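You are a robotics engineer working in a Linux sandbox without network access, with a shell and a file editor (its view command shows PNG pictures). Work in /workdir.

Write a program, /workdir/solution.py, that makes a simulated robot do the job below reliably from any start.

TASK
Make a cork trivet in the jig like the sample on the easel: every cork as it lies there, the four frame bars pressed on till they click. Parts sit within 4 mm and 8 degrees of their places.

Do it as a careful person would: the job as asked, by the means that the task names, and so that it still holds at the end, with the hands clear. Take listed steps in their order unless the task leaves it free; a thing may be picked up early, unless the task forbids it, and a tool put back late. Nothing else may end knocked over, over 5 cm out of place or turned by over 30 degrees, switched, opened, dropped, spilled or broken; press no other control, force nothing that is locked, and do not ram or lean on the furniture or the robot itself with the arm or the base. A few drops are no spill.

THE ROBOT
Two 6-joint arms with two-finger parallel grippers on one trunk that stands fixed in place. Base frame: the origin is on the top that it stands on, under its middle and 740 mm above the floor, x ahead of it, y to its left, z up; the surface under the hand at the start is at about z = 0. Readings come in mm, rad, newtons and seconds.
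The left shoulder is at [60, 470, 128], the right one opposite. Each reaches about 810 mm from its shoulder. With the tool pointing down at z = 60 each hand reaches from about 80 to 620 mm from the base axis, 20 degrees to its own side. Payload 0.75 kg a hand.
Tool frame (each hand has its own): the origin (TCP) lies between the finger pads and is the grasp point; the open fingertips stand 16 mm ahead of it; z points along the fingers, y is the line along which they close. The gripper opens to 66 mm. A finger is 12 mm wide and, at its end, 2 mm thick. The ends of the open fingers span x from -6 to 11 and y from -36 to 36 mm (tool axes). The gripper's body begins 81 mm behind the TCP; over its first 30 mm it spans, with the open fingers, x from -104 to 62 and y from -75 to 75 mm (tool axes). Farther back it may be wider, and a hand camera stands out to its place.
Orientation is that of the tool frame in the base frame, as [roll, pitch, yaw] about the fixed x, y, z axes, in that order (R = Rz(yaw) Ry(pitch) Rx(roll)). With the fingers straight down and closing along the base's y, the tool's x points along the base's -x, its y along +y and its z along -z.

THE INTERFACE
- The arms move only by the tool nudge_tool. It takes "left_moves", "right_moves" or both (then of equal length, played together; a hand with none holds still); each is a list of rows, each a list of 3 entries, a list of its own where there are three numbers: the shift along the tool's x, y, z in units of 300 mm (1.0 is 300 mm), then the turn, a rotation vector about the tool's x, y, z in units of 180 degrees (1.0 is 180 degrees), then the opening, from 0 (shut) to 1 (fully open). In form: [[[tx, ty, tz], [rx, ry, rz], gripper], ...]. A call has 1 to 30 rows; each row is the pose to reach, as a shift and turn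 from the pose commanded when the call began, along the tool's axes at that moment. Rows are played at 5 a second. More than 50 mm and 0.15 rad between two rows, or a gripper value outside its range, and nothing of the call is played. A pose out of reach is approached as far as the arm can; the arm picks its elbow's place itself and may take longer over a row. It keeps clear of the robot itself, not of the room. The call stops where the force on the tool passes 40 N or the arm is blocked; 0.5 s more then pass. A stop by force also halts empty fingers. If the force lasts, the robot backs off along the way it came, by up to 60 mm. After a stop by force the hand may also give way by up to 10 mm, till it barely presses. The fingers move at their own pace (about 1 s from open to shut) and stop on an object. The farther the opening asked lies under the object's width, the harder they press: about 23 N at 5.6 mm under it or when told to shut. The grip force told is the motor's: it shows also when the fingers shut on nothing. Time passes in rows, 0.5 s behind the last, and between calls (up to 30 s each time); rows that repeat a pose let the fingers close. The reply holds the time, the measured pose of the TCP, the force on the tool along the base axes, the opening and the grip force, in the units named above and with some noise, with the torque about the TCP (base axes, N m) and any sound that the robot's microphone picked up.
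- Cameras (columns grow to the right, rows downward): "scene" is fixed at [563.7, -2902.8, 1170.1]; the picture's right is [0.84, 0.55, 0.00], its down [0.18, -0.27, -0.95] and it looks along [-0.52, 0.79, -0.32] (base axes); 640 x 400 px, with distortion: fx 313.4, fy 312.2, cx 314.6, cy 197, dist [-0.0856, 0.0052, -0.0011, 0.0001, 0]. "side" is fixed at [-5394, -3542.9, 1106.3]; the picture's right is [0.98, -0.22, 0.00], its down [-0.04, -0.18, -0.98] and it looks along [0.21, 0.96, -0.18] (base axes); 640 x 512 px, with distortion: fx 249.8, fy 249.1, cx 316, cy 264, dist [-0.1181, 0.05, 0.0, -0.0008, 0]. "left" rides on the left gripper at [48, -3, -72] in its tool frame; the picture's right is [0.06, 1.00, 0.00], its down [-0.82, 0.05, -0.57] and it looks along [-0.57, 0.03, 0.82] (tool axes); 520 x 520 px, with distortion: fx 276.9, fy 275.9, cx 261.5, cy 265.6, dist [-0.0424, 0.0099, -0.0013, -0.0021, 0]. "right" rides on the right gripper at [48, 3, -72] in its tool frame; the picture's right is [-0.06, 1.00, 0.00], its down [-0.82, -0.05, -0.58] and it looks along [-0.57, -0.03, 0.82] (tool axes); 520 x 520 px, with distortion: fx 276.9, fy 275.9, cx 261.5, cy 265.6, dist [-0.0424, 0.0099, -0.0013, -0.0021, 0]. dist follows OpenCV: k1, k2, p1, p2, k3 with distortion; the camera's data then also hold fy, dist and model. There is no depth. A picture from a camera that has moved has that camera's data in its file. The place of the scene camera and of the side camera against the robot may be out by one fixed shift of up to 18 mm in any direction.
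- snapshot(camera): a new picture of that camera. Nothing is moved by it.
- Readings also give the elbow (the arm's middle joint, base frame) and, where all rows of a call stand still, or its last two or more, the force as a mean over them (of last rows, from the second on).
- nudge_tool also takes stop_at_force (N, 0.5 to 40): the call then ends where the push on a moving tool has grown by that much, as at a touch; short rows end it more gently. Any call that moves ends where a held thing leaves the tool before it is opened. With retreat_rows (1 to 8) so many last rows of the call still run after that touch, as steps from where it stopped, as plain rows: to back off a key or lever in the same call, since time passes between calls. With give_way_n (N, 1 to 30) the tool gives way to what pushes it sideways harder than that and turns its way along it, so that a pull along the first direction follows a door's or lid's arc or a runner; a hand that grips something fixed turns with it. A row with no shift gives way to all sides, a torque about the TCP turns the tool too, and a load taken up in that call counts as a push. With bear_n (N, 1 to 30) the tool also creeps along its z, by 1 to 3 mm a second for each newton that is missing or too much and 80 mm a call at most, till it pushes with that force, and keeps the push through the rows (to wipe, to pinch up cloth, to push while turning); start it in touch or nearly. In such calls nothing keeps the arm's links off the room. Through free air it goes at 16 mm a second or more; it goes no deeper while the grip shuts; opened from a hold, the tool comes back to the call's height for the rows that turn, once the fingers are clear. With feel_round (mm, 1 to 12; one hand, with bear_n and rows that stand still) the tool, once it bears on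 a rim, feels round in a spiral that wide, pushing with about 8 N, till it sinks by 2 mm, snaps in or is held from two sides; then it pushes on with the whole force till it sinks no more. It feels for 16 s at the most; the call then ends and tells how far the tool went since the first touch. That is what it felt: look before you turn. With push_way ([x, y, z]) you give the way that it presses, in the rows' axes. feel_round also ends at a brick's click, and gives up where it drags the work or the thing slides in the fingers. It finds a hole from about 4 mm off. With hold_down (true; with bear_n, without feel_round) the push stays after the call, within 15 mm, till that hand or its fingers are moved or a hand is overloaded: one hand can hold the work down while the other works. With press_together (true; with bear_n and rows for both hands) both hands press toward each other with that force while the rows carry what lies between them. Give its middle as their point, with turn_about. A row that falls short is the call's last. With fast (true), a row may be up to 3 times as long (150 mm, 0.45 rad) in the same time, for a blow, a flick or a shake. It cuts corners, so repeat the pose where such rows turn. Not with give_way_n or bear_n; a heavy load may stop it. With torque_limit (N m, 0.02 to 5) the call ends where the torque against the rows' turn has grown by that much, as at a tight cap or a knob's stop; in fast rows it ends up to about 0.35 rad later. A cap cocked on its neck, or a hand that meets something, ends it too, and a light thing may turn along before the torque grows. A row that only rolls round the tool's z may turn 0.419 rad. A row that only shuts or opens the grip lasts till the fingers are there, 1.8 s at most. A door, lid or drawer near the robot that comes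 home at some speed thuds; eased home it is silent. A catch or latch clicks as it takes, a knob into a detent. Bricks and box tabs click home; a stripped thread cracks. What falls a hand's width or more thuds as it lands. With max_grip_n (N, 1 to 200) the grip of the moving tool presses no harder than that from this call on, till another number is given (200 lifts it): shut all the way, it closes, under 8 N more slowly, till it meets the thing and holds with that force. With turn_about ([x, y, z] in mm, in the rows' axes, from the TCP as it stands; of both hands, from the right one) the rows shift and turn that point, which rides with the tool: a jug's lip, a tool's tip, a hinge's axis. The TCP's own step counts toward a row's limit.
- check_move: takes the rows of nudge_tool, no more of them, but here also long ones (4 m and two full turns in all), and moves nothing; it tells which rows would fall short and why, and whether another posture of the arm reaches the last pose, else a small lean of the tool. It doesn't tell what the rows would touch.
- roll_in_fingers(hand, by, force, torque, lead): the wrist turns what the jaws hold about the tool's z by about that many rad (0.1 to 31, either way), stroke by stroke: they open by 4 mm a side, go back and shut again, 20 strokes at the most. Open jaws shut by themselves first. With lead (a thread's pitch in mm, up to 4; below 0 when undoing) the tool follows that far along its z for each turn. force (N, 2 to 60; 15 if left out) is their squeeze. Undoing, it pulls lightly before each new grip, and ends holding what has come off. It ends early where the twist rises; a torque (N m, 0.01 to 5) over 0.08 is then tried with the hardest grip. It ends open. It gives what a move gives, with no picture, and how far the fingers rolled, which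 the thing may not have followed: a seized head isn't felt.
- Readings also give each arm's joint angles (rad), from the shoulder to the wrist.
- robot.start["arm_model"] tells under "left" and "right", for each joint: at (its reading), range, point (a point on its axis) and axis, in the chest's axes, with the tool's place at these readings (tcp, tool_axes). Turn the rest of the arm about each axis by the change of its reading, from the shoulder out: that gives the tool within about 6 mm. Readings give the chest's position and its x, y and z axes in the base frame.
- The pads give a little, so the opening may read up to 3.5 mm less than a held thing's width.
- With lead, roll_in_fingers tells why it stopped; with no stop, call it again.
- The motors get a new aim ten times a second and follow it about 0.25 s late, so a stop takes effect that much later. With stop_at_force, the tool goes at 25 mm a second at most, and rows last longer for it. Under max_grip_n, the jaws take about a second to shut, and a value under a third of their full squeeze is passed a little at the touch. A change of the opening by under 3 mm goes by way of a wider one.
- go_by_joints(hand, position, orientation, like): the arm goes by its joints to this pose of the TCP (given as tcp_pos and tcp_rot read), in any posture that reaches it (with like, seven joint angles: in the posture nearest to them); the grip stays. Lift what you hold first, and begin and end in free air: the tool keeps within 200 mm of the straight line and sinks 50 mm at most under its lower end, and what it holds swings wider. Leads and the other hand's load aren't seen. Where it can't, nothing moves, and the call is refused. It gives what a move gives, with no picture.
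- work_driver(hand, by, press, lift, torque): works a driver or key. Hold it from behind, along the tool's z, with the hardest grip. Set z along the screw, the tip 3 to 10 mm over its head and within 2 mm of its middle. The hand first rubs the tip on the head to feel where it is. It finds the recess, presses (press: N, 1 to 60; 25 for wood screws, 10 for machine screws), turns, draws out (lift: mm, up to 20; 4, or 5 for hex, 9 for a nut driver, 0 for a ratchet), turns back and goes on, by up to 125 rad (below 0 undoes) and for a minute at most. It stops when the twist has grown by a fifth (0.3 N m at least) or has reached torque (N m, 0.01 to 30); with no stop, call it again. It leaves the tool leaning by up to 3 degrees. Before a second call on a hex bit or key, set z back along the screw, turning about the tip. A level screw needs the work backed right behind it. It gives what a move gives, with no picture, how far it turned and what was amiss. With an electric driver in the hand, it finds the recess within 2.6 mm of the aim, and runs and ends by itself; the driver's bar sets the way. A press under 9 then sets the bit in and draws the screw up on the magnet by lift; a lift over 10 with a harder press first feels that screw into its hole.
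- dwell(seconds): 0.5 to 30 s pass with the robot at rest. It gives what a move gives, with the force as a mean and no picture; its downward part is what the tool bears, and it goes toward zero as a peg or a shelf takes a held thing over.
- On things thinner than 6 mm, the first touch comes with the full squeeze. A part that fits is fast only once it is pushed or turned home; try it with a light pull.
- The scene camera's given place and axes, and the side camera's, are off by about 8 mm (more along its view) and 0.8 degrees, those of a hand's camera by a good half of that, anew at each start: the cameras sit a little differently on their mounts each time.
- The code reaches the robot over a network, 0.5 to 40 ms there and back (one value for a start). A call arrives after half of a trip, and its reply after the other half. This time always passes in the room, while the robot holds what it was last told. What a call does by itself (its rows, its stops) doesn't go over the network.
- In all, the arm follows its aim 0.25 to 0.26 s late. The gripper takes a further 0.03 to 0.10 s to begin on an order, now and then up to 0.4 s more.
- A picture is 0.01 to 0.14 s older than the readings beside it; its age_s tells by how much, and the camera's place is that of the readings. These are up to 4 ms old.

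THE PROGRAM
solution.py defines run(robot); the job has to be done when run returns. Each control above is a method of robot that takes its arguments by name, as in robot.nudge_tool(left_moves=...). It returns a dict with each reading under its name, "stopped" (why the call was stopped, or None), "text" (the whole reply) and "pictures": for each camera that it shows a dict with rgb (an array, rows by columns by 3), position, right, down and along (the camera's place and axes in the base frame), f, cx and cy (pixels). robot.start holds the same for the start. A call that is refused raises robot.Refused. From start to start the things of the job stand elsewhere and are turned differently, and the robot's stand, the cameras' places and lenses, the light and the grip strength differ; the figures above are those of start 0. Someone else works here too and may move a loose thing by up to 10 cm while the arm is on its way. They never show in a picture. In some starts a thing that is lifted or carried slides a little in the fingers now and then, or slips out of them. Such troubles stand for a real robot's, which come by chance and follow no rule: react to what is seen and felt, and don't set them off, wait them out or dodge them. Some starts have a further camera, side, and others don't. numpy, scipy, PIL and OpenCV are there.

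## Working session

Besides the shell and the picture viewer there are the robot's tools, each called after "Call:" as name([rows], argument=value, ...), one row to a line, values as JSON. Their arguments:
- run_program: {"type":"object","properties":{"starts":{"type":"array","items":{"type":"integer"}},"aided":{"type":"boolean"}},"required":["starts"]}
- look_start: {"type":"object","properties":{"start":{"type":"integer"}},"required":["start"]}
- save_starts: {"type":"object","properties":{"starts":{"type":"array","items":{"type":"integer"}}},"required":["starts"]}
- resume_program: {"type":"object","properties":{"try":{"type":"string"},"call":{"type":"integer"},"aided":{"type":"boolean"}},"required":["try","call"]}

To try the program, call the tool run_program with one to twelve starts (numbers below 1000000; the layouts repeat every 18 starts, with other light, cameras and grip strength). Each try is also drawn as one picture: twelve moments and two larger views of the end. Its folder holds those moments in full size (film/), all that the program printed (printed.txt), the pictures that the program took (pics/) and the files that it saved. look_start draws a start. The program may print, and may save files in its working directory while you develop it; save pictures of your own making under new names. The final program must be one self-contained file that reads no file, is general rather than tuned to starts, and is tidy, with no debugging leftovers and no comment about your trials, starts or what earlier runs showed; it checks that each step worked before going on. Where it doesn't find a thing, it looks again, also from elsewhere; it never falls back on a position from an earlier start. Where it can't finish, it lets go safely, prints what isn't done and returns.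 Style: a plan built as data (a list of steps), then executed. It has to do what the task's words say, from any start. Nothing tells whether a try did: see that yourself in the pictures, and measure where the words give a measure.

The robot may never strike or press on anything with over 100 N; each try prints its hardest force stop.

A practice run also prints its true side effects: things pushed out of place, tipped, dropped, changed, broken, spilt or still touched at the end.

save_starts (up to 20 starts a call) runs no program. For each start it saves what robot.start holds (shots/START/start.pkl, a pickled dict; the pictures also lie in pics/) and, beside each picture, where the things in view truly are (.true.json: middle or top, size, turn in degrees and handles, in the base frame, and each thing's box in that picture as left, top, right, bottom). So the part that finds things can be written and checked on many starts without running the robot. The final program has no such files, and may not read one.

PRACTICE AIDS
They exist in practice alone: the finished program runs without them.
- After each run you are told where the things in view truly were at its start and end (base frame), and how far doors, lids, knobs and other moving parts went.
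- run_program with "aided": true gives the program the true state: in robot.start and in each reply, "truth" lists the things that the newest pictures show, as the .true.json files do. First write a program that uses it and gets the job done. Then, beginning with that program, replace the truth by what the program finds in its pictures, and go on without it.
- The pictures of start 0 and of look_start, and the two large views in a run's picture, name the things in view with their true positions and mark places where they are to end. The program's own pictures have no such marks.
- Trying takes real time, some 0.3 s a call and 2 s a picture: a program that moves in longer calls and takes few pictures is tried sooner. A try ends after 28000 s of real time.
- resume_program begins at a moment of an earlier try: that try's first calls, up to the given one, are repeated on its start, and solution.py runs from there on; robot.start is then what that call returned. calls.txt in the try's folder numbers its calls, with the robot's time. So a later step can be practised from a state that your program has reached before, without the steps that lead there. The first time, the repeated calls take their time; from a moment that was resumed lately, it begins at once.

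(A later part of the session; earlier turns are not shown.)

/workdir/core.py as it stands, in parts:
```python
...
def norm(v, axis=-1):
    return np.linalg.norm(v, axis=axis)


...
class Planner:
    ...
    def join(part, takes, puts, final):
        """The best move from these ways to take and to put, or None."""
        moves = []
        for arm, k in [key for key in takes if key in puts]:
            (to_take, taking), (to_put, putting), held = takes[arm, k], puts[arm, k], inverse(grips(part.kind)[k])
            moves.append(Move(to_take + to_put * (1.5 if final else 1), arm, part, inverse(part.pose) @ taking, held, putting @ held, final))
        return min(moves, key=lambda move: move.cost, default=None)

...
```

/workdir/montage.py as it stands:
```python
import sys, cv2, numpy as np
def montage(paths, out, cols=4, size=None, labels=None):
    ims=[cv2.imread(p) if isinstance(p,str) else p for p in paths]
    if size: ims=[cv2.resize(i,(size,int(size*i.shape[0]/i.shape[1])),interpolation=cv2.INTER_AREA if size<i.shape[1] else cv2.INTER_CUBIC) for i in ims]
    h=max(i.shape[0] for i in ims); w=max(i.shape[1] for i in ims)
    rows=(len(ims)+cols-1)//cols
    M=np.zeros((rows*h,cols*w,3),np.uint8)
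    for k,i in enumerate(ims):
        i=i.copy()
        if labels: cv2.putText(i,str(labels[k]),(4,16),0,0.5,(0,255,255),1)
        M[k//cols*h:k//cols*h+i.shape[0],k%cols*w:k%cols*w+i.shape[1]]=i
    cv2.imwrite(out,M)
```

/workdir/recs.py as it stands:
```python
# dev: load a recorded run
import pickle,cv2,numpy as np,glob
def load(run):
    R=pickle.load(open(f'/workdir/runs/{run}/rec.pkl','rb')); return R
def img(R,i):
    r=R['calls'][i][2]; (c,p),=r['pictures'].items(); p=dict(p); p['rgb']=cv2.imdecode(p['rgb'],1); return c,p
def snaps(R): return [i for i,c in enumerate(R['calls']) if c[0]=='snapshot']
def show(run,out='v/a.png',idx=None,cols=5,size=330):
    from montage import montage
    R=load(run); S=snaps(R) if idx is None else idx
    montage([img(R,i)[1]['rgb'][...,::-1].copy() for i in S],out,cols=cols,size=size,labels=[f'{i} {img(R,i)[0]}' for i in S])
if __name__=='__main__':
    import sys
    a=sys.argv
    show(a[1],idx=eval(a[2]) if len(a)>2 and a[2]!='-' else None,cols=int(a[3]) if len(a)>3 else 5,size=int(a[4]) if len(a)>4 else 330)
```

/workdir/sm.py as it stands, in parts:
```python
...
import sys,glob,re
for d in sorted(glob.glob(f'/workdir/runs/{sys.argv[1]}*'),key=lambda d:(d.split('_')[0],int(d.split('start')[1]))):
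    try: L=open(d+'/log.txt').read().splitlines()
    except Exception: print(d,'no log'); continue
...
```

Call:
run_program(starts=[0,2,5,6,7,13], aided=true)

```text
start 0: the program ran to its end; ended at 898 s after 583 calls; force stops 0; side effects: none; picture: runs/022_start0/film.png
truly, at the start (base frame, mm): pale cork middle [304.0, 147.0, 18.0], turned 21.0 degrees; red cork middle [249.0, -292.0, 18.0], turned -13.0 degrees; pale cork middle [281.0, 207.0, 18.0], turned 21.0 degrees; pale cork middle [258.0, 267.0, 18.0], turned 21.0 degrees; red cork middle [264.0, -230.0, 18.0], turned -13.0 degrees; pale cork middle [236.0, 327.0, 18.0], turned 21.0 degrees; pale cork middle [252.0, 127.0, 18.0], turned 21.0 degrees; pale cork middle [229.0, 187.0, 18.0], turned 21.0 degrees; long frame bar middle [486.0, 343.0, 8.0], turned -20.0 degrees; long frame bar middle [483.0, 201.0, 8.0], turned 137.0 degrees; short frame bar middle [664.0, -230.0, 8.0], turned -138.0 degrees; short frame bar middle [374.0, -298.0, 8.0], turned -35.0 degrees; trivet board middle [320.0, -50.0, 12.0], turned -90.0 degrees; sample trivet middle [539.0, -46.0, 98.0], turned -101.0 degrees; cork rest middle [244.0, 227.0, 5.0], turned -69.0 degrees; cork rest middle [230.0, -255.0, 5.0], turned -103.0 degrees
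truly, at the end (base frame, mm): pale cork middle [367.0, -13.0, 20.0], turned 0.0 degrees; red cork middle [298.0, -88.0, 20.0], turned 0.0 degrees; pale cork middle [359.0, -99.0, 20.0], turned -90.0 degrees; pale cork middle [283.0, -52.0, 20.0], turned -90.0 degrees; red cork middle [344.0, -13.0, 20.0], turned -180.0 degrees; pale cork middle [358.0, -49.0, 20.0], turned -90.0 degrees; pale cork middle [283.0, -3.0, 20.0], turned 90.0 degrees; red cork middle [359.0, -73.0, 20.0], turned -90.0 degrees; pale cork middle [274.0, -89.0, 20.0], turned 0.0 degrees; pale cork middle [318.0, -13.0, 20.0], turned 0.0 degrees; red cork middle [283.0, -28.0, 20.0], turned -90.0 degrees; pale cork middle [322.0, -91.0, 20.0], turned 179.0 degrees; gold capped cork middle [322.0, -51.0, 22.0], turned 126.0 degrees; long frame bar middle [252.0, -51.0, 16.0], turned 90.0 degrees; long frame bar middle [390.0, -51.0, 16.0], turned 90.0 degrees; short frame bar middle [309.0, -170.0, 11.0], turned 74.0 degrees
Trouble with laying the outer cork of the far left quarter: dropped.
Trouble with laying the inner cork of the near right quarter: dropped.
Trouble with laying the inner cork of the far right quarter: dropped.
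Trouble with setting the right bar on its pegs: dropped.
Trouble with setting the right bar on its pegs: the part has slipped out of the fingers.
Trouble with setting the right bar on its pegs: the right arm fell short: stopped in row 8 (right hand): the held thing left the tool; the commanded pose is now the measured one.
Trouble with setting the right bar on its pegs: dropped.
Trouble with setting the right bar on its pegs: the part is not where it was.
Not done: setting the right bar on its pegs; pressing the right bar home.

start 2: the program ran to its end; ended at 3217 s after 1557 calls; force stops 0; side effects: none; picture: runs/022_start2/film.png
truly, at the start (base frame, mm): pale cork middle [263.0, 235.0, 18.0], turned 0.0 degrees; red cork middle [277.0, -154.0, 18.0], turned 19.0 degrees; pale cork middle [263.0, 299.0, 18.0], turned 0.0 degrees; pale cork middle [263.0, 363.0, 18.0], turned 0.0 degrees; red cork middle [256.0, -94.0, 18.0], turned 19.0 degrees; pale cork middle [262.0, 427.0, 18.0], turned 0.0 degrees; pale cork middle [207.0, 235.0, 18.0], turned 0.0 degrees; red cork middle [224.0, -173.0, 18.0], turned 19.0 degrees; pale cork middle [207.0, 299.0, 18.0], turned 0.0 degrees; pale cork middle [207.0, 363.0, 18.0], turned 0.0 degrees; red cork middle [203.0, -112.0, 18.0], turned 19.0 degrees; pale cork middle [206.0, 427.0, 18.0], turned 0.0 degrees; gold capped cork middle [155.0, -314.0, 14.0], turned -134.0 degrees; long frame bar middle [472.0, 269.0, 8.0], turned 65.0 degrees; long frame bar middle [430.0, 445.0, 8.0], turned -109.0 degrees; short frame bar middle [352.0, -150.0, 8.0], turned 12.0 degrees
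truly, at the end (base frame, mm): pale cork middle [319.0, 87.0, 20.0], turned 180.0 degrees; red cork middle [248.0, 13.0, 20.0], turned -180.0 degrees; pale cork middle [308.0, 3.0, 20.0], turned -90.0 degrees; pale cork middle [268.0, 86.0, 20.0], turned 0.0 degrees; red cork middle [293.0, 87.0, 20.0], turned 0.0 degrees; pale cork middle [273.0, 12.0, 20.0], turned -180.0 degrees; pale cork middle [232.0, 97.0, 20.0], turned -91.0 degrees; red cork middle [308.0, 27.0, 20.0], turned 90.0 degrees; pale cork middle [224.0, 12.0, 20.0], turned 180.0 degrees; pale cork middle [233.0, 47.0, 20.0], turned -90.0 degrees; red cork middle [231.0, 71.0, 20.0], turned 89.0 degrees; pale cork middle [308.0, 52.0, 20.0], turned -90.0 degrees; gold capped cork middle [234.0, -45.0, 13.0], turned 17.0 degrees; long frame bar middle [340.0, 49.0, 16.0], turned 90.0 degrees; long frame bar middle [187.0, 50.0, 16.0], turned -90.0 degrees; short frame bar middle [271.0, 118.0, 16.0], turned -90.0 degrees
Trouble with laying the inner cork of the near right quarter: dropped.
Trouble with standing the gold-capped cork: dropped.
Trouble with standing the gold-capped cork: dropped.
Trouble with standing the gold-capped cork: the part is not where it was.
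Trouble with standing the gold-capped cork: no such part is to be found.
Trouble with standing the gold-capped cork: no such part is to be found.
Trouble with setting the left bar on its pegs: dropped.
Trouble with setting the near bar on its pegs: dropped.
Trouble with setting the near bar on its pegs: dropped.
Trouble with setting the near bar on its pegs: the fingers have not closed on the part as they should.
Trouble with checking the trivet: to be done again: setting the near bar on its pegs, pressing the near bar home, pressing the far bar home, pressing the right bar home, pressing the left bar home.
Trouble with setting the near bar on its pegs: no such part is to be found.
Trouble with setting the left bar on its pegs: the fingers have not closed on the part as they should.
Trouble with setting the near bar on its pegs: no such part is to be found.
Trouble with checking the trivet: to be done again: setting the near bar on its pegs.
Not done: standing the gold-capped cork; setting the near bar on its pegs.

start 5: the program ran to its end; ended at 872 s after 594 calls; force stops 0; side effects: none; picture: runs/022_start5/film.png
truly, at the start (base frame, mm): pale cork middle [317.0, 254.0, 18.0], turned 11.0 degrees; red cork middle [213.0, -230.0, 18.0], turned -28.0 degrees; pale cork middle [305.0, 317.0, 18.0], turned 11.0 degrees; pale cork middle [293.0, 379.0, 18.0], turned 11.0 degrees; red cork middle [242.0, -173.0, 18.0], turned -28.0 degrees; pale cork middle [281.0, 442.0, 18.0], turned 11.0 degrees; pale cork middle [262.0, 243.0, 18.0], turned 11.0 degrees; red cork middle [163.0, -204.0, 18.0], turned -28.0 degrees; pale cork middle [250.0, 306.0, 18.0], turned 11.0 degrees; pale cork middle [238.0, 369.0, 18.0], turned 11.0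 degrees; red cork middle [193.0, -147.0, 18.0], turned -28.0 degrees; pale cork middle [226.0, 432.0, 18.0], turned 11.0 degrees; long frame bar middle [557.0, 301.0, 8.0], turned -156.0 degrees; long frame bar middle [395.0, 338.0, 8.0], turned 105.0 degrees; short frame bar middle [488.0, -151.0, 8.0], turned -128.0 degrees; short frame bar middle [422.0, -326.0, 8.0], turned 1.0 degrees
truly, at the end (base frame, mm): pale cork middle [367.0, 87.0, 20.0], turned 0.0 degrees; red cork middle [357.0, 28.0, 20.0], turned -90.0 degrees; pale cork middle [357.0, 3.0, 20.0], turned -90.0 degrees; pale cork middle [317.0, 87.0, 20.0], turned 0.0 degrees; red cork middle [282.0, 73.0, 20.0], turned 90.0 degrees; pale cork middle [357.0, 51.0, 20.0], turned 90.0 degrees; pale cork middle [282.0, 98.0, 20.0], turned 90.0 degrees; red cork middle [298.0, 13.0, 20.0], turned -180.0 degrees; pale cork middle [273.0, 14.0, 20.0], turned 180.0 degrees; pale cork middle [282.0, 49.0, 20.0], turned -90.0 degrees; red cork middle [342.0, 88.0, 20.0], turned 180.0 degrees; pale cork middle [321.0, 13.0, 20.0], turned 0.0 degrees; gold capped cork middle [319.0, 48.0, 22.0], turned 76.0 degrees; long frame bar middle [251.0, 50.0, 16.0], turned -90.0 degrees; long frame bar middle [389.0, 50.0, 16.0], turned 90.0 degrees; short frame bar middle [320.0, 119.0, 16.0], turned 90.0 degrees
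Trouble with laying the middle cork of the far left quarter: dropped.
Trouble with laying the outer cork of the far left quarter: dropped.
Trouble with laying the inner cork of the far right quarter: dropped.
Trouble with standing the gold-capped cork: dropped.
Trouble with standing the gold-capped cork: dropped.
Trouble with setting the left bar on its pegs: the left arm fell short: stopped in row 3 (left hand): the held thing left the tool; the commanded pose is now the measured one.
Trouble with setting the near bar on its pegs: dropped.
The trivet is finished.

start 6: the program ran to its end; ended at 2098 s after 1155 calls; force stops 0; side effects: none; picture: runs/022_start6/film.png
truly, at the start (base frame, mm): pale cork middle [290.0, 230.0, 18.0], turned -24.0 degrees; red cork middle [398.0, -236.0, 18.0], turned 3.0 degrees; pale cork middle [317.0, 289.0, 18.0], turned -24.0 degrees; pale cork middle [343.0, 347.0, 18.0], turned -24.0 degrees; red cork middle [394.0, -172.0, 18.0], turned 3.0 degrees; pale cork middle [369.0, 405.0, 18.0], turned -24.0 degrees; pale cork middle [239.0, 253.0, 18.0], turned -24.0 degrees; red cork middle [342.0, -239.0, 18.0], turned 3.0 degrees; pale cork middle [266.0, 312.0, 18.0], turned -24.0 degrees; pale cork middle [292.0, 370.0, 18.0], turned -24.0 degrees; red cork middle [338.0, -176.0, 18.0], turned 3.0 degrees; pale cork middle [318.0, 428.0, 18.0], turned -24.0 degrees; gold capped cork middle [450.0, -386.0, 14.0], turned -95.0 degrees; long frame bar middle [529.0, 404.0, 8.0], turned -109.0 degrees; long frame bar middle [547.0, 242.0, 8.0], turned -2.0 degrees; short frame bar middle [362.0, -95.0, 8.0], turned 110.0 degrees
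truly, at the end (base frame, mm): pale cork middle [369.0, 86.0, 20.0], turned -180.0 degrees; red cork middle [359.0, 27.0, 20.0], turned 90.0 degrees; pale cork middle [273.0, 12.0, 20.0], turned 0.0 degrees; pale cork middle [319.0, 87.0, 20.0], turned -180.0 degrees; red cork middle [284.0, 73.0, 20.0], turned 90.0 degrees; pale cork middle [323.0, 11.0, 20.0], turned -180.0 degrees; pale cork middle [284.0, 96.0, 20.0], turned 90.0 degrees; red cork middle [297.0, 12.0, 20.0], turned 0.0 degrees; pale cork middle [359.0, 3.0, 20.0], turned -90.0 degrees; pale cork middle [284.0, 48.0, 20.0], turned 90.0 degrees; red cork middle [344.0, 86.0, 20.0], turned 180.0 degrees; pale cork middle [359.0, 50.0, 20.0], turned 90.0 degrees; gold capped cork middle [320.0, 48.0, 32.0], turned -48.0 degrees; long frame bar middle [252.0, 49.0, 16.0], turned -90.0 degrees; long frame bar middle [390.0, 49.0, 16.0], turned -90.0 degrees; short frame bar middle [321.0, 118.0, 16.0], turned 90.0 degrees
Trouble with laying the middle cork of the far left quarter: dropped.
Trouble with laying the middle cork of the near right quarter: dropped.
Trouble with laying the middle cork of the far right quarter: dropped.
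Trouble with laying the outer cork of the near right quarter: dropped.
Trouble with laying the inner cork of the far left quarter: dropped.
Trouble with laying the inner cork of the far left quarter: the fingers do not get down to the part.
Trouble with laying the inner cork of the far left quarter: the cork does not go down into its place.
Trouble with laying the inner cork of the far left quarter: the cork does not go down into its place.
Trouble with laying the inner cork of the far left quarter: the cork does not go down into its place.
Trouble with standing the gold-capped cork: dropped.
Trouble with laying the inner cork of the near right quarter: no such part could be got at.
Trouble with laying the inner cork of the near right quarter: no such part could be got at.
Trouble with laying the inner cork of the near right quarter: no such part could be got at.
Trouble with laying the inner cork of the near right quarter: no such part could be got at.
Trouble with standing the gold-capped cork: no such part could be got at.
Trouble with standing the gold-capped cork: no such part could be got at.
Trouble with standing the gold-capped cork: the part is not where it was.
Trouble with standing the gold-capped cork: the part is not where it was.
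Not done: standing the gold-capped cork.

start 7: the program ran to its end; ended at 7226 s after 3255 calls; force stops 0; side effects: none; picture: runs/022_start7/film.png
truly, at the start (base frame, mm): pale cork middle [307.0, 308.0, 18.0], turned 8.0 degrees; red cork middle [346.0, -203.0, 18.0], turned -21.0 degrees; pale cork middle [298.0, 371.0, 18.0], turned 8.0 degrees; pale cork middle [289.0, 435.0, 18.0], turned 8.0 degrees; red cork middle [369.0, -144.0, 18.0], turned -21.0 degrees; pale cork middle [280.0, 498.0, 18.0], turned 8.0 degrees; pale cork middle [251.0, 300.0, 18.0], turned 8.0 degrees; red cork middle [293.0, -183.0, 18.0], turned -21.0 degrees; pale cork middle [242.0, 363.0, 18.0], turned 8.0 degrees; pale cork middle [233.0, 427.0, 18.0], turned 8.0 degrees; red cork middle [316.0, -124.0, 18.0], turned -21.0 degrees; pale cork middle [224.0, 490.0, 18.0], turned 8.0 degrees; gold capped cork middle [441.0, -186.0, 14.0], turned -145.0 degrees; long frame bar middle [423.0, 400.0, 8.0], turned -112.0 degrees; long frame bar middle [588.0, 373.0, 8.0], turned 155.0 degrees; short frame bar middle [515.0, -179.0, 8.0], turned 180.0 degrees
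truly, at the end (base frame, mm): pale cork middle [367.0, 137.0, 20.0], turned 0.0 degrees; red cork middle [357.0, 77.0, 20.0], turned 90.0 degrees; pale cork middle [357.0, 53.0, 20.0], turned 90.0 degrees; pale cork middle [319.0, 137.0, 20.0], turned 180.0 degrees; red cork middle [283.0, 123.0, 20.0], turned 90.0 degrees; pale cork middle [323.0, 62.0, 20.0], turned 180.0 degrees; pale cork middle [280.0, 147.0, 20.0], turned -90.0 degrees; red cork middle [297.0, 62.0, 20.0], turned 0.0 degrees; pale cork middle [273.0, 62.0, 20.0], turned 0.0 degrees; pale cork middle [281.0, 97.0, 20.0], turned -90.0 degrees; red cork middle [342.0, 137.0, 20.0], turned 0.0 degrees; pale cork middle [357.0, 102.0, 20.0], turned -90.0 degrees; gold capped cork middle [316.0, 98.0, 21.0], turned 1.0 degrees; long frame bar middle [299.0, 236.0, 15.0], turned 110.0 degrees; long frame bar middle [389.0, 99.0, 16.0], turned 90.0 degrees; short frame bar middle [320.0, 30.0, 16.0], turned -90.0 degrees
dropped.
Trouble with setting the left bar on its pegs: dropped.
Trouble with laying the middle cork of the far left quarter: no such part is to be found.
Trouble with laying the middle cork of the far left quarter: no such part is to be found.
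Trouble with laying the middle cork of the far left quarter: no such part is to be found.
Trouble with laying the middle cork of the far left quarter: no such part is to be found.
Trouble with laying the outer cork of the far left quarter: the left arm finds no free way.
Trouble with laying the outer cork of the far left quarter: the left arm finds no free way.
Trouble with laying the outer cork of the far left quarter: the left arm finds no free way.
Trouble with laying the outer cork of the far left quarter: the left arm finds no free way.
Trouble with laying the outer cork of the near left quarter: the left arm finds no free way.
Trouble with laying the outer cork of the near left quarter: the left arm finds no free way.
Trouble with laying the outer cork of the near left quarter: the left arm finds no free way.
Trouble with laying the inner cork of the far left quarter: the left arm finds no free way.
Trouble with laying the inner cork of the far left quarter: the left arm finds no free way.
Trouble with laying the inner cork of the far left quarter: the left arm finds no free way.
Trouble with laying the inner cork of the far left quarter: the left arm finds no free way.
Trouble with setting the right bar on its pegs: dropped.
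Trouble with setting the right bar on its pegs: dropped.
Trouble with setting the far bar on its pegs: dropped.
Trouble with setting the near bar on its pegs: no such part could be got at.
Trouble with setting the near bar on its pegs: no such part could be got at.
Trouble with setting the near bar on its pegs: no such part could be got at.
Trouble with setting the near bar on its pegs: no such part could be got at.
Trouble with setting the near bar on its pegs: no such part could be got at.
Trouble with checking the trivet: to be done again: laying the outer cork of the near left quarter, setting the left bar on its pegs.
Trouble with setting the left bar on its pegs: the bar does not go onto its pegs.
Trouble with setting the left bar on its pegs: no such part is to be found.
Trouble with setting the left bar on its pegs: the part is not where it was.
Not done: standing the gold-capped cork; setting the left bar on its pegs; setting the near bar on its pegs; pressing the near bar home.

start 13: the program ran to its end; ended at 3292 s after 1467 calls; force stops 0; side effects: none; picture: runs/022_start13/film.png
truly, at the start (base frame, mm): pale cork middle [293.0, 234.0, 18.0], turned -11.0 degrees; red cork middle [408.0, -238.0, 18.0], turned 21.0 degrees; pale cork middle [305.0, 297.0, 18.0], turned -11.0 degrees; pale cork middle [318.0, 359.0, 18.0], turned -11.0 degrees; red cork middle [385.0, -178.0, 18.0], turned 21.0 degrees; pale cork middle [330.0, 422.0, 18.0], turned -11.0 degrees; pale cork middle [238.0, 245.0, 18.0], turned -11.0 degrees; red cork middle [355.0, -257.0, 18.0], turned 21.0 degrees; pale cork middle [250.0, 307.0, 18.0], turned -11.0 degrees; pale cork middle [263.0, 370.0, 18.0], turned -11.0 degrees; red cork middle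 [333.0, -197.0, 18.0], turned 21.0 degrees; pale cork middle [275.0, 433.0, 18.0], turned -11.0 degrees; gold capped cork middle [491.0, -158.0, 14.0], turned 60.0 degrees; long frame bar middle [469.0, 230.0, 8.0], turned -56.0 degrees; long frame bar middle [603.0, 350.0, 8.0], turned 15.0 degrees; short frame bar middle [295.0, -352.0, 8.0], turned -118.0 degrees
truly, at the end (base frame, mm): pale cork middle [367.0, 87.0, 20.0], turned 0.0 degrees; red cork middle [297.0, 13.0, 20.0], turned 0.0 degrees; pale cork middle [272.0, 12.0, 20.0], turned 0.0 degrees; pale cork middle [319.0, 87.0, 20.0], turned 180.0 degrees; red cork middle [342.0, 87.0, 20.0], turned 180.0 degrees; pale cork middle [323.0, 13.0, 20.0], turned -180.0 degrees; pale cork middle [281.0, 96.0, 20.0], turned 89.0 degrees; red cork middle [358.0, 27.0, 20.0], turned 90.0 degrees; pale cork middle [358.0, 3.0, 20.0], turned -90.0 degrees; pale cork middle [281.0, 48.0, 20.0], turned -90.0 degrees; red cork middle [282.0, 72.0, 20.0], turned 89.0 degrees; pale cork middle [358.0, 50.0, 20.0], turned 90.0 degrees; gold capped cork middle [304.0, -114.0, 13.0], turned -15.0 degrees; long frame bar middle [441.0, 192.0, 9.0], turned -172.0 degrees; long frame bar middle [389.0, 49.0, 16.0], turned -90.0 degrees; short frame bar middle [320.0, -20.0, 16.0], turned 90.0 degrees
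Trouble with laying the middle cork of the near right quarter: dropped.
Trouble with laying the middle cork of the far right quarter: dropped.
Trouble with laying the outer cork of the near left quarter: dropped.
Trouble with standing the gold-capped cork: dropped.
Trouble with standing the gold-capped cork: no such part is to be found.
Trouble with standing the gold-capped cork: the left arm fell short: row 15 (row 15: the arm would meet the robot's body; short by 6.0 mm and 0.0 rad).
Trouble with standing the gold-capped cork: the left arm fell short: row 4 (row 4: the arm would meet the robot's body; short by 7.0 mm and 0.052 rad).
Trouble with standing the gold-capped cork: no such part is to be found.
Trouble with setting the far bar on its pegs: dropped.
Trouble with setting the near bar on its pegs: no such part is to be found.
Trouble with setting the near bar on its pegs: no such part is to be found.
Trouble with setting the near bar on its pegs: no such part is to be found.
Trouble with setting the near bar on its pegs: no such part is to be found.
Trouble with setting the near bar on its pegs: no such part is to be found.
Not done: standing the gold-capped cork; setting the near bar on its pegs; pressing the near bar home.
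```

```bash
cd /workdir && cat > u8.py <<'E'
# dev: drop events with landing places
import sys,glob,re,numpy as np,pickle
from recs import *
NAME=dict(pale='pale cork',red='red cork',gold='gold capped cork',long='long frame bar',short='short frame bar')
for d in sorted(glob.glob(f'runs/{sys.argv[1]}*')):
    try: R=load(d[5:])
    except Exception: continue
    L=open(d+'/log.txt').read().splitlines(); print('==',d)
    B=[n for n in R['notes'] if n['tag']=='state'][1]['board']; kind=None
    for j,l in enumerate(L):
        if 'STEP' in l: kind=l.split()[-1]
        if 'DROPPED' in l or 'TROUBLE' in l and ('left the tool' in l or 'slipped' in l):
            i=int(l[1:].split()[0])
            before=[t['centre'] for c in R['calls'][:i] if c[0]=='snapshot' for t in c[2]['truth'] if t['name']==NAME[kind]]
            new=[]
            for c in [c for c in R['calls'][i:i+22] if c[0]=='snapshot'][:5]:
                for t in c[2]['truth']:
                    if t['name']==NAME[kind] and t['centre'][2]<50 and all(np.linalg.norm(np.subtract(t['centre'],b))>3 for b in before):
                        new.append(t); before.append(t['centre'])
            print(i,l.split('] ',1)[1][:48].replace('DROPPED ',''),'->',[((np.linalg.inv(B)@np.r_[t['centre'],1])[:3].round().astype(int).tolist(),t['tilt']) for t in new[:2]],end=' ')
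            for m in L[j+1:]:
                if 'STEP' in m: break
                if 'audit' in m: print('|',m.split('] ',1)[1].replace('array','').strip()[:95],end='')
                if 'noted' in m: print('|',' '.join(w for w in m.split()[3:] if w[0]==kind[0])[:30],end='')
            print()
E
python u8.py 022
```

```text
== runs/022_start0
131 pale [-13.5  196.22  53.92] -> [] | p(303,147)93 p(251,125)92 p(22| p(303,145)90 p(251,123)89 p(28| audit 4 []
274 pale [-162.04   60.4    55.94] -> [([-161, 62, 12], 90)] | p(154,11)87| p(156,11)87| audit 10 []
319 pale [38.61  4.05 44.31] -> [([39, 3, 20], 90)] | | | audit 12 []
393 short [ 367.83 -201.13   53.42] -> [([348, -180, 8], 0)] | s(665,-230)92| s(667,-230)85
423 TROUBLE the part has slipped out of the fingers -> [] | s(372,-212)95| s(374,-210)92| audit 14 []
446 TROUBLE the right arm fell short: stopped in row -> [([59, -150, 8], 180)] | s(376,-203)94 s(266,-265)48| | audit 14 []
471 short [ 32.36 -82.88  64.95] -> [([-10, -119, 11], 24)] | s(267,-264)51| s(309,-172)83| audit 14 []
== runs/022_start13
109 red [  63.9  -234.54   61.4 ] -> [([73, -264, 18], 90)] | r(398,-208)96 r(356,-256)95| r(398,-208)96 r(356,-254)93
149 red [ 38.37 -20.67  41.88] -> [([36, -24, 20], 90)] | | | audit 4 []
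191 pale [-68.42 157.18  60.8 ] -> [([-69, 150, 16], 103)] | p(253,205)97 p(251,313)96 p(26| p(253,203)95 p(307,297)74| audit 5 []
346 gold [   2.1  -151.38   94.22] -> [([-17, -166, 13], 92)] | | | audit 12 []
789 long [ 98.3  102.01  89.2 ] -> [([120, 140, 9], 90)] | l(441,194)92| l(441,194)93| audit 14 []
== runs/022_start2
263 pale [  0.21 -36.84  47.97] -> [([4, -39, 20], 90)] | | | audit 11 []
306 gold [-117.12 -366.51   48.04] -> [([-34, -95, 13], 92)] | g(150,-312)86| g(150,-314)92
321 gold [ -13.24 -109.66   94.7 ] -> [([-34, -95, 13], 92)] | | | audit 12 []
947 short [-30.28  51.34  59.02] -> [([1, 86, 15], 173)] | | | audit 13 []
1034 long [-67.29 -29.56  58.98] -> [([-86, -2, 15], 173)] | | | audit 15 []
1101 long [-71.26 -32.26  39.49] -> [([-82, -1, 16], 80)] | audit 15 [('long', ([419.37,  82.05,  34.18,   0.01,  -0.01,   1.46])), ('long', ([332.34,  46.
== runs/022_start5
59 red [23.98 38.26 42.9 ] -> [([20, 36, 20], 90)] | | | audit 1 []
145 pale [51.13 36.83 41.97] -> [([45, 36, 20], 90)] | p(267,248)79| | audit 5 []
293 pale [38.79  2.62 54.45] -> [([40, 0, 20], 90)] | | | audit 12 []
316 gold [ -85.86 -442.17   58.66] -> [([-80, -461, 14], 0)] | g(238,-391)104| g(238,-391)101
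331 gold [ -74.46 -435.49   92.3 ] -> [([-80, -461, 14], 0)] | g(241,-408)106| g(241,-408)102
392 TROUBLE the left arm fell short: stopped in row  -> [([-10, 111, 8], 180)] | s(315,165)87| s(315,165)86| audit 13 []
514 long [-68.28 -29.52  65.41] -> [([-115, 29, 8], 180)] | l(209,82)89| l(217,40)55| audit 16 []
== runs/022_start6
55 red [-142.1   -51.33   55.43] -> [([-125, -68, 12], 90)] | r(189,-17)95| r(189,-17)94| audit 0 []
127 red [-22.75 -36.28  66.27] -> [([-20, -38, 20], 90)] | | | audit 3 []
156 red [ 40.23 -23.52  42.46] -> [([43, -25, 20], 90)] | | | audit 4 []
222 pale [  5.73 143.44  60.91] -> [([11, 163, 12], 90)] | p(321,215)95 p(339,355)92 p(25| p(321,217)93| audit 6 []
287 pale [-1.12 35.87 65.01] -> [([1, 34, 20], 90)] | | | audit 8 [('pale', ([364.8 ,  57.1 ,  14.93,  -0.04,  -0.  ,   0.02]))]
333 pale [14.97 80.17 60.51] -> [([-4, 139, 12], 90)] | p(305,189)94| p(307,189)92| audit 8 []
399 pale [ 2.61 35.06 68.59] -> [([3, 30, 43], 90)] | | | audit 8 [('pale', ([315.14,  83.01,  40.81,  -0.  ,  -0.02,   3.11]))]
486 gold [-1.73 -2.08 60.26] -> [([4, -9, 33], 44)] | | | audit 10 [('gold', ([317.74,  40.18,  12.92,  -0.  ,  -0.  ,   0.  ])), ('gold', ([485.75, 135.
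== runs/022_start7
157 pale [-45.14 128.7   61.42] -> [([-47, 142, 12], 90)] | p(274,236)94 p(244,364)92 p(30| p(276,238)94| audit 5 []
315 gold [ 0.07 -1.75 96.44] -> [([-4, 3, 21], 92)] | | | audit 12 []
948 short [-110.03  -30.14   57.81] -> [] | s(207,28)76 s(267,278)57| s(207,28)79| audit 12 []
975 short [-31.98  59.78  59.26] -> [] | | | audit 9 []
1551 short [ 173.54 -250.97   59.14] -> [([178, -235, 8], 0)] | s(492,-144)95| s(492,-142)95
1568 short [  20.66 -157.93   91.7 ] -> [([9, -138, 8], 0)] | s(327,-45)90| s(325,-43)92| audit 9 []
1663 long [-35.38 166.16  91.84] -> [([-25, 144, 15], 1)] | | | audit 10 []
```

```bash
cd /workdir && awk -F'[][ ]' '$2>=378 && $2<=392' runs/022_start5/log.txt | cut -c1-150; echo; awk -F'[][ ]' '$2>=400 && $2<=446' runs/022_start0/log.txt | grep -E "move|gripped|measure short|TROUBLE|STOPPED" | cut -c1-150; python - <<'E'
from recs import *
import numpy as np
for run,idx in (('022_start5',range(386,393)),('022_start0',list(range(418,424))+list(range(442,447)))):
    R=load(run)
    for i in idx:
        n,k,r=R['calls'][i]
        if n=='nudge_tool':
            s=list(k)[0][:-6]; print(run,i,r['clock'],len(k[s+'_moves']),r[s+'_tcp_pos'],r[s+'_opening'],r[s+'_finger_force'],r.get('heard'))
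        else: print(run,i,n,[(t['centre'],t['tilt']) for t in r['truth'] if 'short' in t['name']])
E
```

```text
[381 576s]   move left 0.05 True [180.   8.   8.] 1.00
[384 585s]   measure short 1 [1.   1.   1.    nan 1.   0.79] [ 1.16 -0.22 -1.02  0.   -0.    0.  ]
[385 587s]     settle 0 [-0.53  0.55 -1.25]
[386 587s]   measure short 1 [ 1.  1.  1. nan  1.  1.] [ 0.12  0.23  0.07  0.   -0.   -0.  ]
[387 589s]     settle 0 [ 0.22 -0.94 -0.2 ]
[388 590s]   gripped 16.80 [ 0.1  -0.14 -1.5 ]
[390 592s]   measure short 1 [1.   0.95  nan 0.5  0.88 1.  ] [ 0.52 -0.15  1.06 -0.   -0.01 -0.01]
[392 596s] STOPPED stopped in row 3 (left hand): the held thing left the tool; the commanded pose is now the measured one
[392 596s] TROUBLE the left arm fell short: stopped in row 3 (left hand): the held thing left the tool; the commanded pose is now the measured one

[400 609s]   measure short 5 [1. 0. 1. 0. 1. 0.] [ 0.39  0.66 -2.08  0.   -0.   -0.01]
[402 611s]   measure short 5 [1. 0. 1. 0. 1. 0.] [-0.92 -0.33 -0.33  0.    0.   -0.  ]
[405 615s]   gripped 17.20 [1.13 0.47 3.36]
[407 617s]   measure short 1 [1. 1. 1. 0. 1. 0.] [ 0.98  0.47  1.86  0.   -0.03  0.02]
[409 620s]   measure short 1 [0.96 1.   1.   0.   1.   0.  ] [ 0.38 -0.01 -0.27  0.    0.01 -0.  ]
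[415 627s]   move right 0.11 True [ 372. -208.    8.] 1.00
[417 629s]   measure short 5 [1.   1.   1.    nan 1.   0.54] [-1.2  -0.18 -2.79  0.   -0.   -0.  ]
[419 631s]   measure short 1 [1.   1.   1.    nan 1.   0.92] [-0.56  0.04 -0.41  0.   -0.    0.  ]
[421 635s]   gripped 17.00 [ 0.07 -0.29 -0.52]
[423 636s] TROUBLE the part has slipped out of the fingers
[424 637s] STOPPED stopped in row 1 (right hand): the held thing left the tool; the commanded pose is now the measured one
[436 660s]   move right 0.62 True [ 374.03 -210.25    8.  ] 0.92
[439 670s]   measure short 5 [1.   1.   1.   1.   0.83 0.46] [ 0.95  0.14 -2.38 -0.    0.   -0.  ]
[441 672s]   measure short 5 [1.   1.   1.   1.   0.88 0.54] [0.12 0.17 0.12 0.   0.   0.  ]
[443 675s]   gripped 17.00 [-0.79 -0.29 -1.57]
[445 677s]   measure short 18 [0.93 0.98 0.   0.75 0.46 0.96] [ 1.3  -0.03 -0.27 -0.   -0.   -0.  ]
[446 680s] STOPPED stopped in row 8 (right hand): the held thing left the tool; the commanded pose is now the measured one
[446 680s] TROUBLE the right arm fell short: stopped in row 8 (right hand): the held thing left the tool; the commanded pose is now the measured one
022_start5 386 snapshot [([179.0, 5.0, 8.0], 0)]
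022_start5 387 588.6 6 [178.5, 34.6, 28.5] 28.8 0.1 None
022_start5 388 590.3 4 [178.4, 35.4, 27.2] 16.8 32.8 None
022_start5 389 591.9 5 [178.3, 35.7, 76.9] 16.8 33.5 None
022_start5 390 snapshot [([180.0, 5.0, 58.0], 1)]
022_start5 391 595.2 14 [294.4, 122.4, 86.7] 0.7 0.0 None
022_start5 392 596.2 3 [293.5, 119.7, 82.7] 0.2 25.8 None
022_start0 418 631.0 4 [349.0, -220.5, 53.5] 28.4 0.1 None
022_start0 419 snapshot [([374.0, -208.0, 8.0], 0), ([320.0, 18.0, 17.0], 0)]
022_start0 420 633.0 7 [349.4, -221.4, 27.6] 28.4 0.0 None
022_start0 421 634.6 4 [349.7, -221.2, 27.4] 17.0 23.2 None
022_start0 422 636.1 5 [349.6, -220.3, 76.6] 0.0 17.9 None
022_start0 423 snapshot [([374.0, -209.0, 8.0], 0), ([320.0, 18.0, 17.0], 0)]
022_start0 442 673.7 6 [392.6, -201.2, 26.8] 28.9 0.1 None
022_start0 443 675.2 4 [392.5, -201.7, 25.8] 17.0 23.0 None
022_start0 444 677.0 5 [390.8, -200.6, 74.9] 17.0 23.1 None
022_start0 445 snapshot [([373.0, -209.0, 57.0], 0), ([320.0, 18.0, 17.0], 0)]
022_start0 446 679.6 8 [340.7, -123.3, 82.8] 0.1 18.3 None
```

```bash
cd /workdir && cat > u9.py <<'E'
# dev: montage of the n-th snapshot after given calls
import sys
from recs import *
from montage import montage
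ims=[];lab=[]
for run,call,ks in eval(sys.argv[1]):
    R=load(run); S=[i for i in snaps(R) if i>call]
    for k in ks: ims.append(img(R,S[k])[1]['rgb'][...,::-1].copy()); lab.append(f'{run[9:]} {S[k]}')
montage(ims,'v/a.png',cols=int(sys.argv[2]),size=int(sys.argv[3]),labels=lab)
E
python u9.py "[('022_start0',471,[1,3]),('022_start2',947,[2]),('022_start2',1034,[3]),('022_start2',1101,[1]),('022_start13',789,[0,5]),('022_start7',975,[2]),('022_start7',1663,[0]),('022_start13',346,[0]),('022_start2',321,[2]),('022_start7',315,[2]),('022_start6',486,[2]),('022_start6',287,[2]),('022_start6',399,[2])]" 5 390
```

```text
(no output)
```

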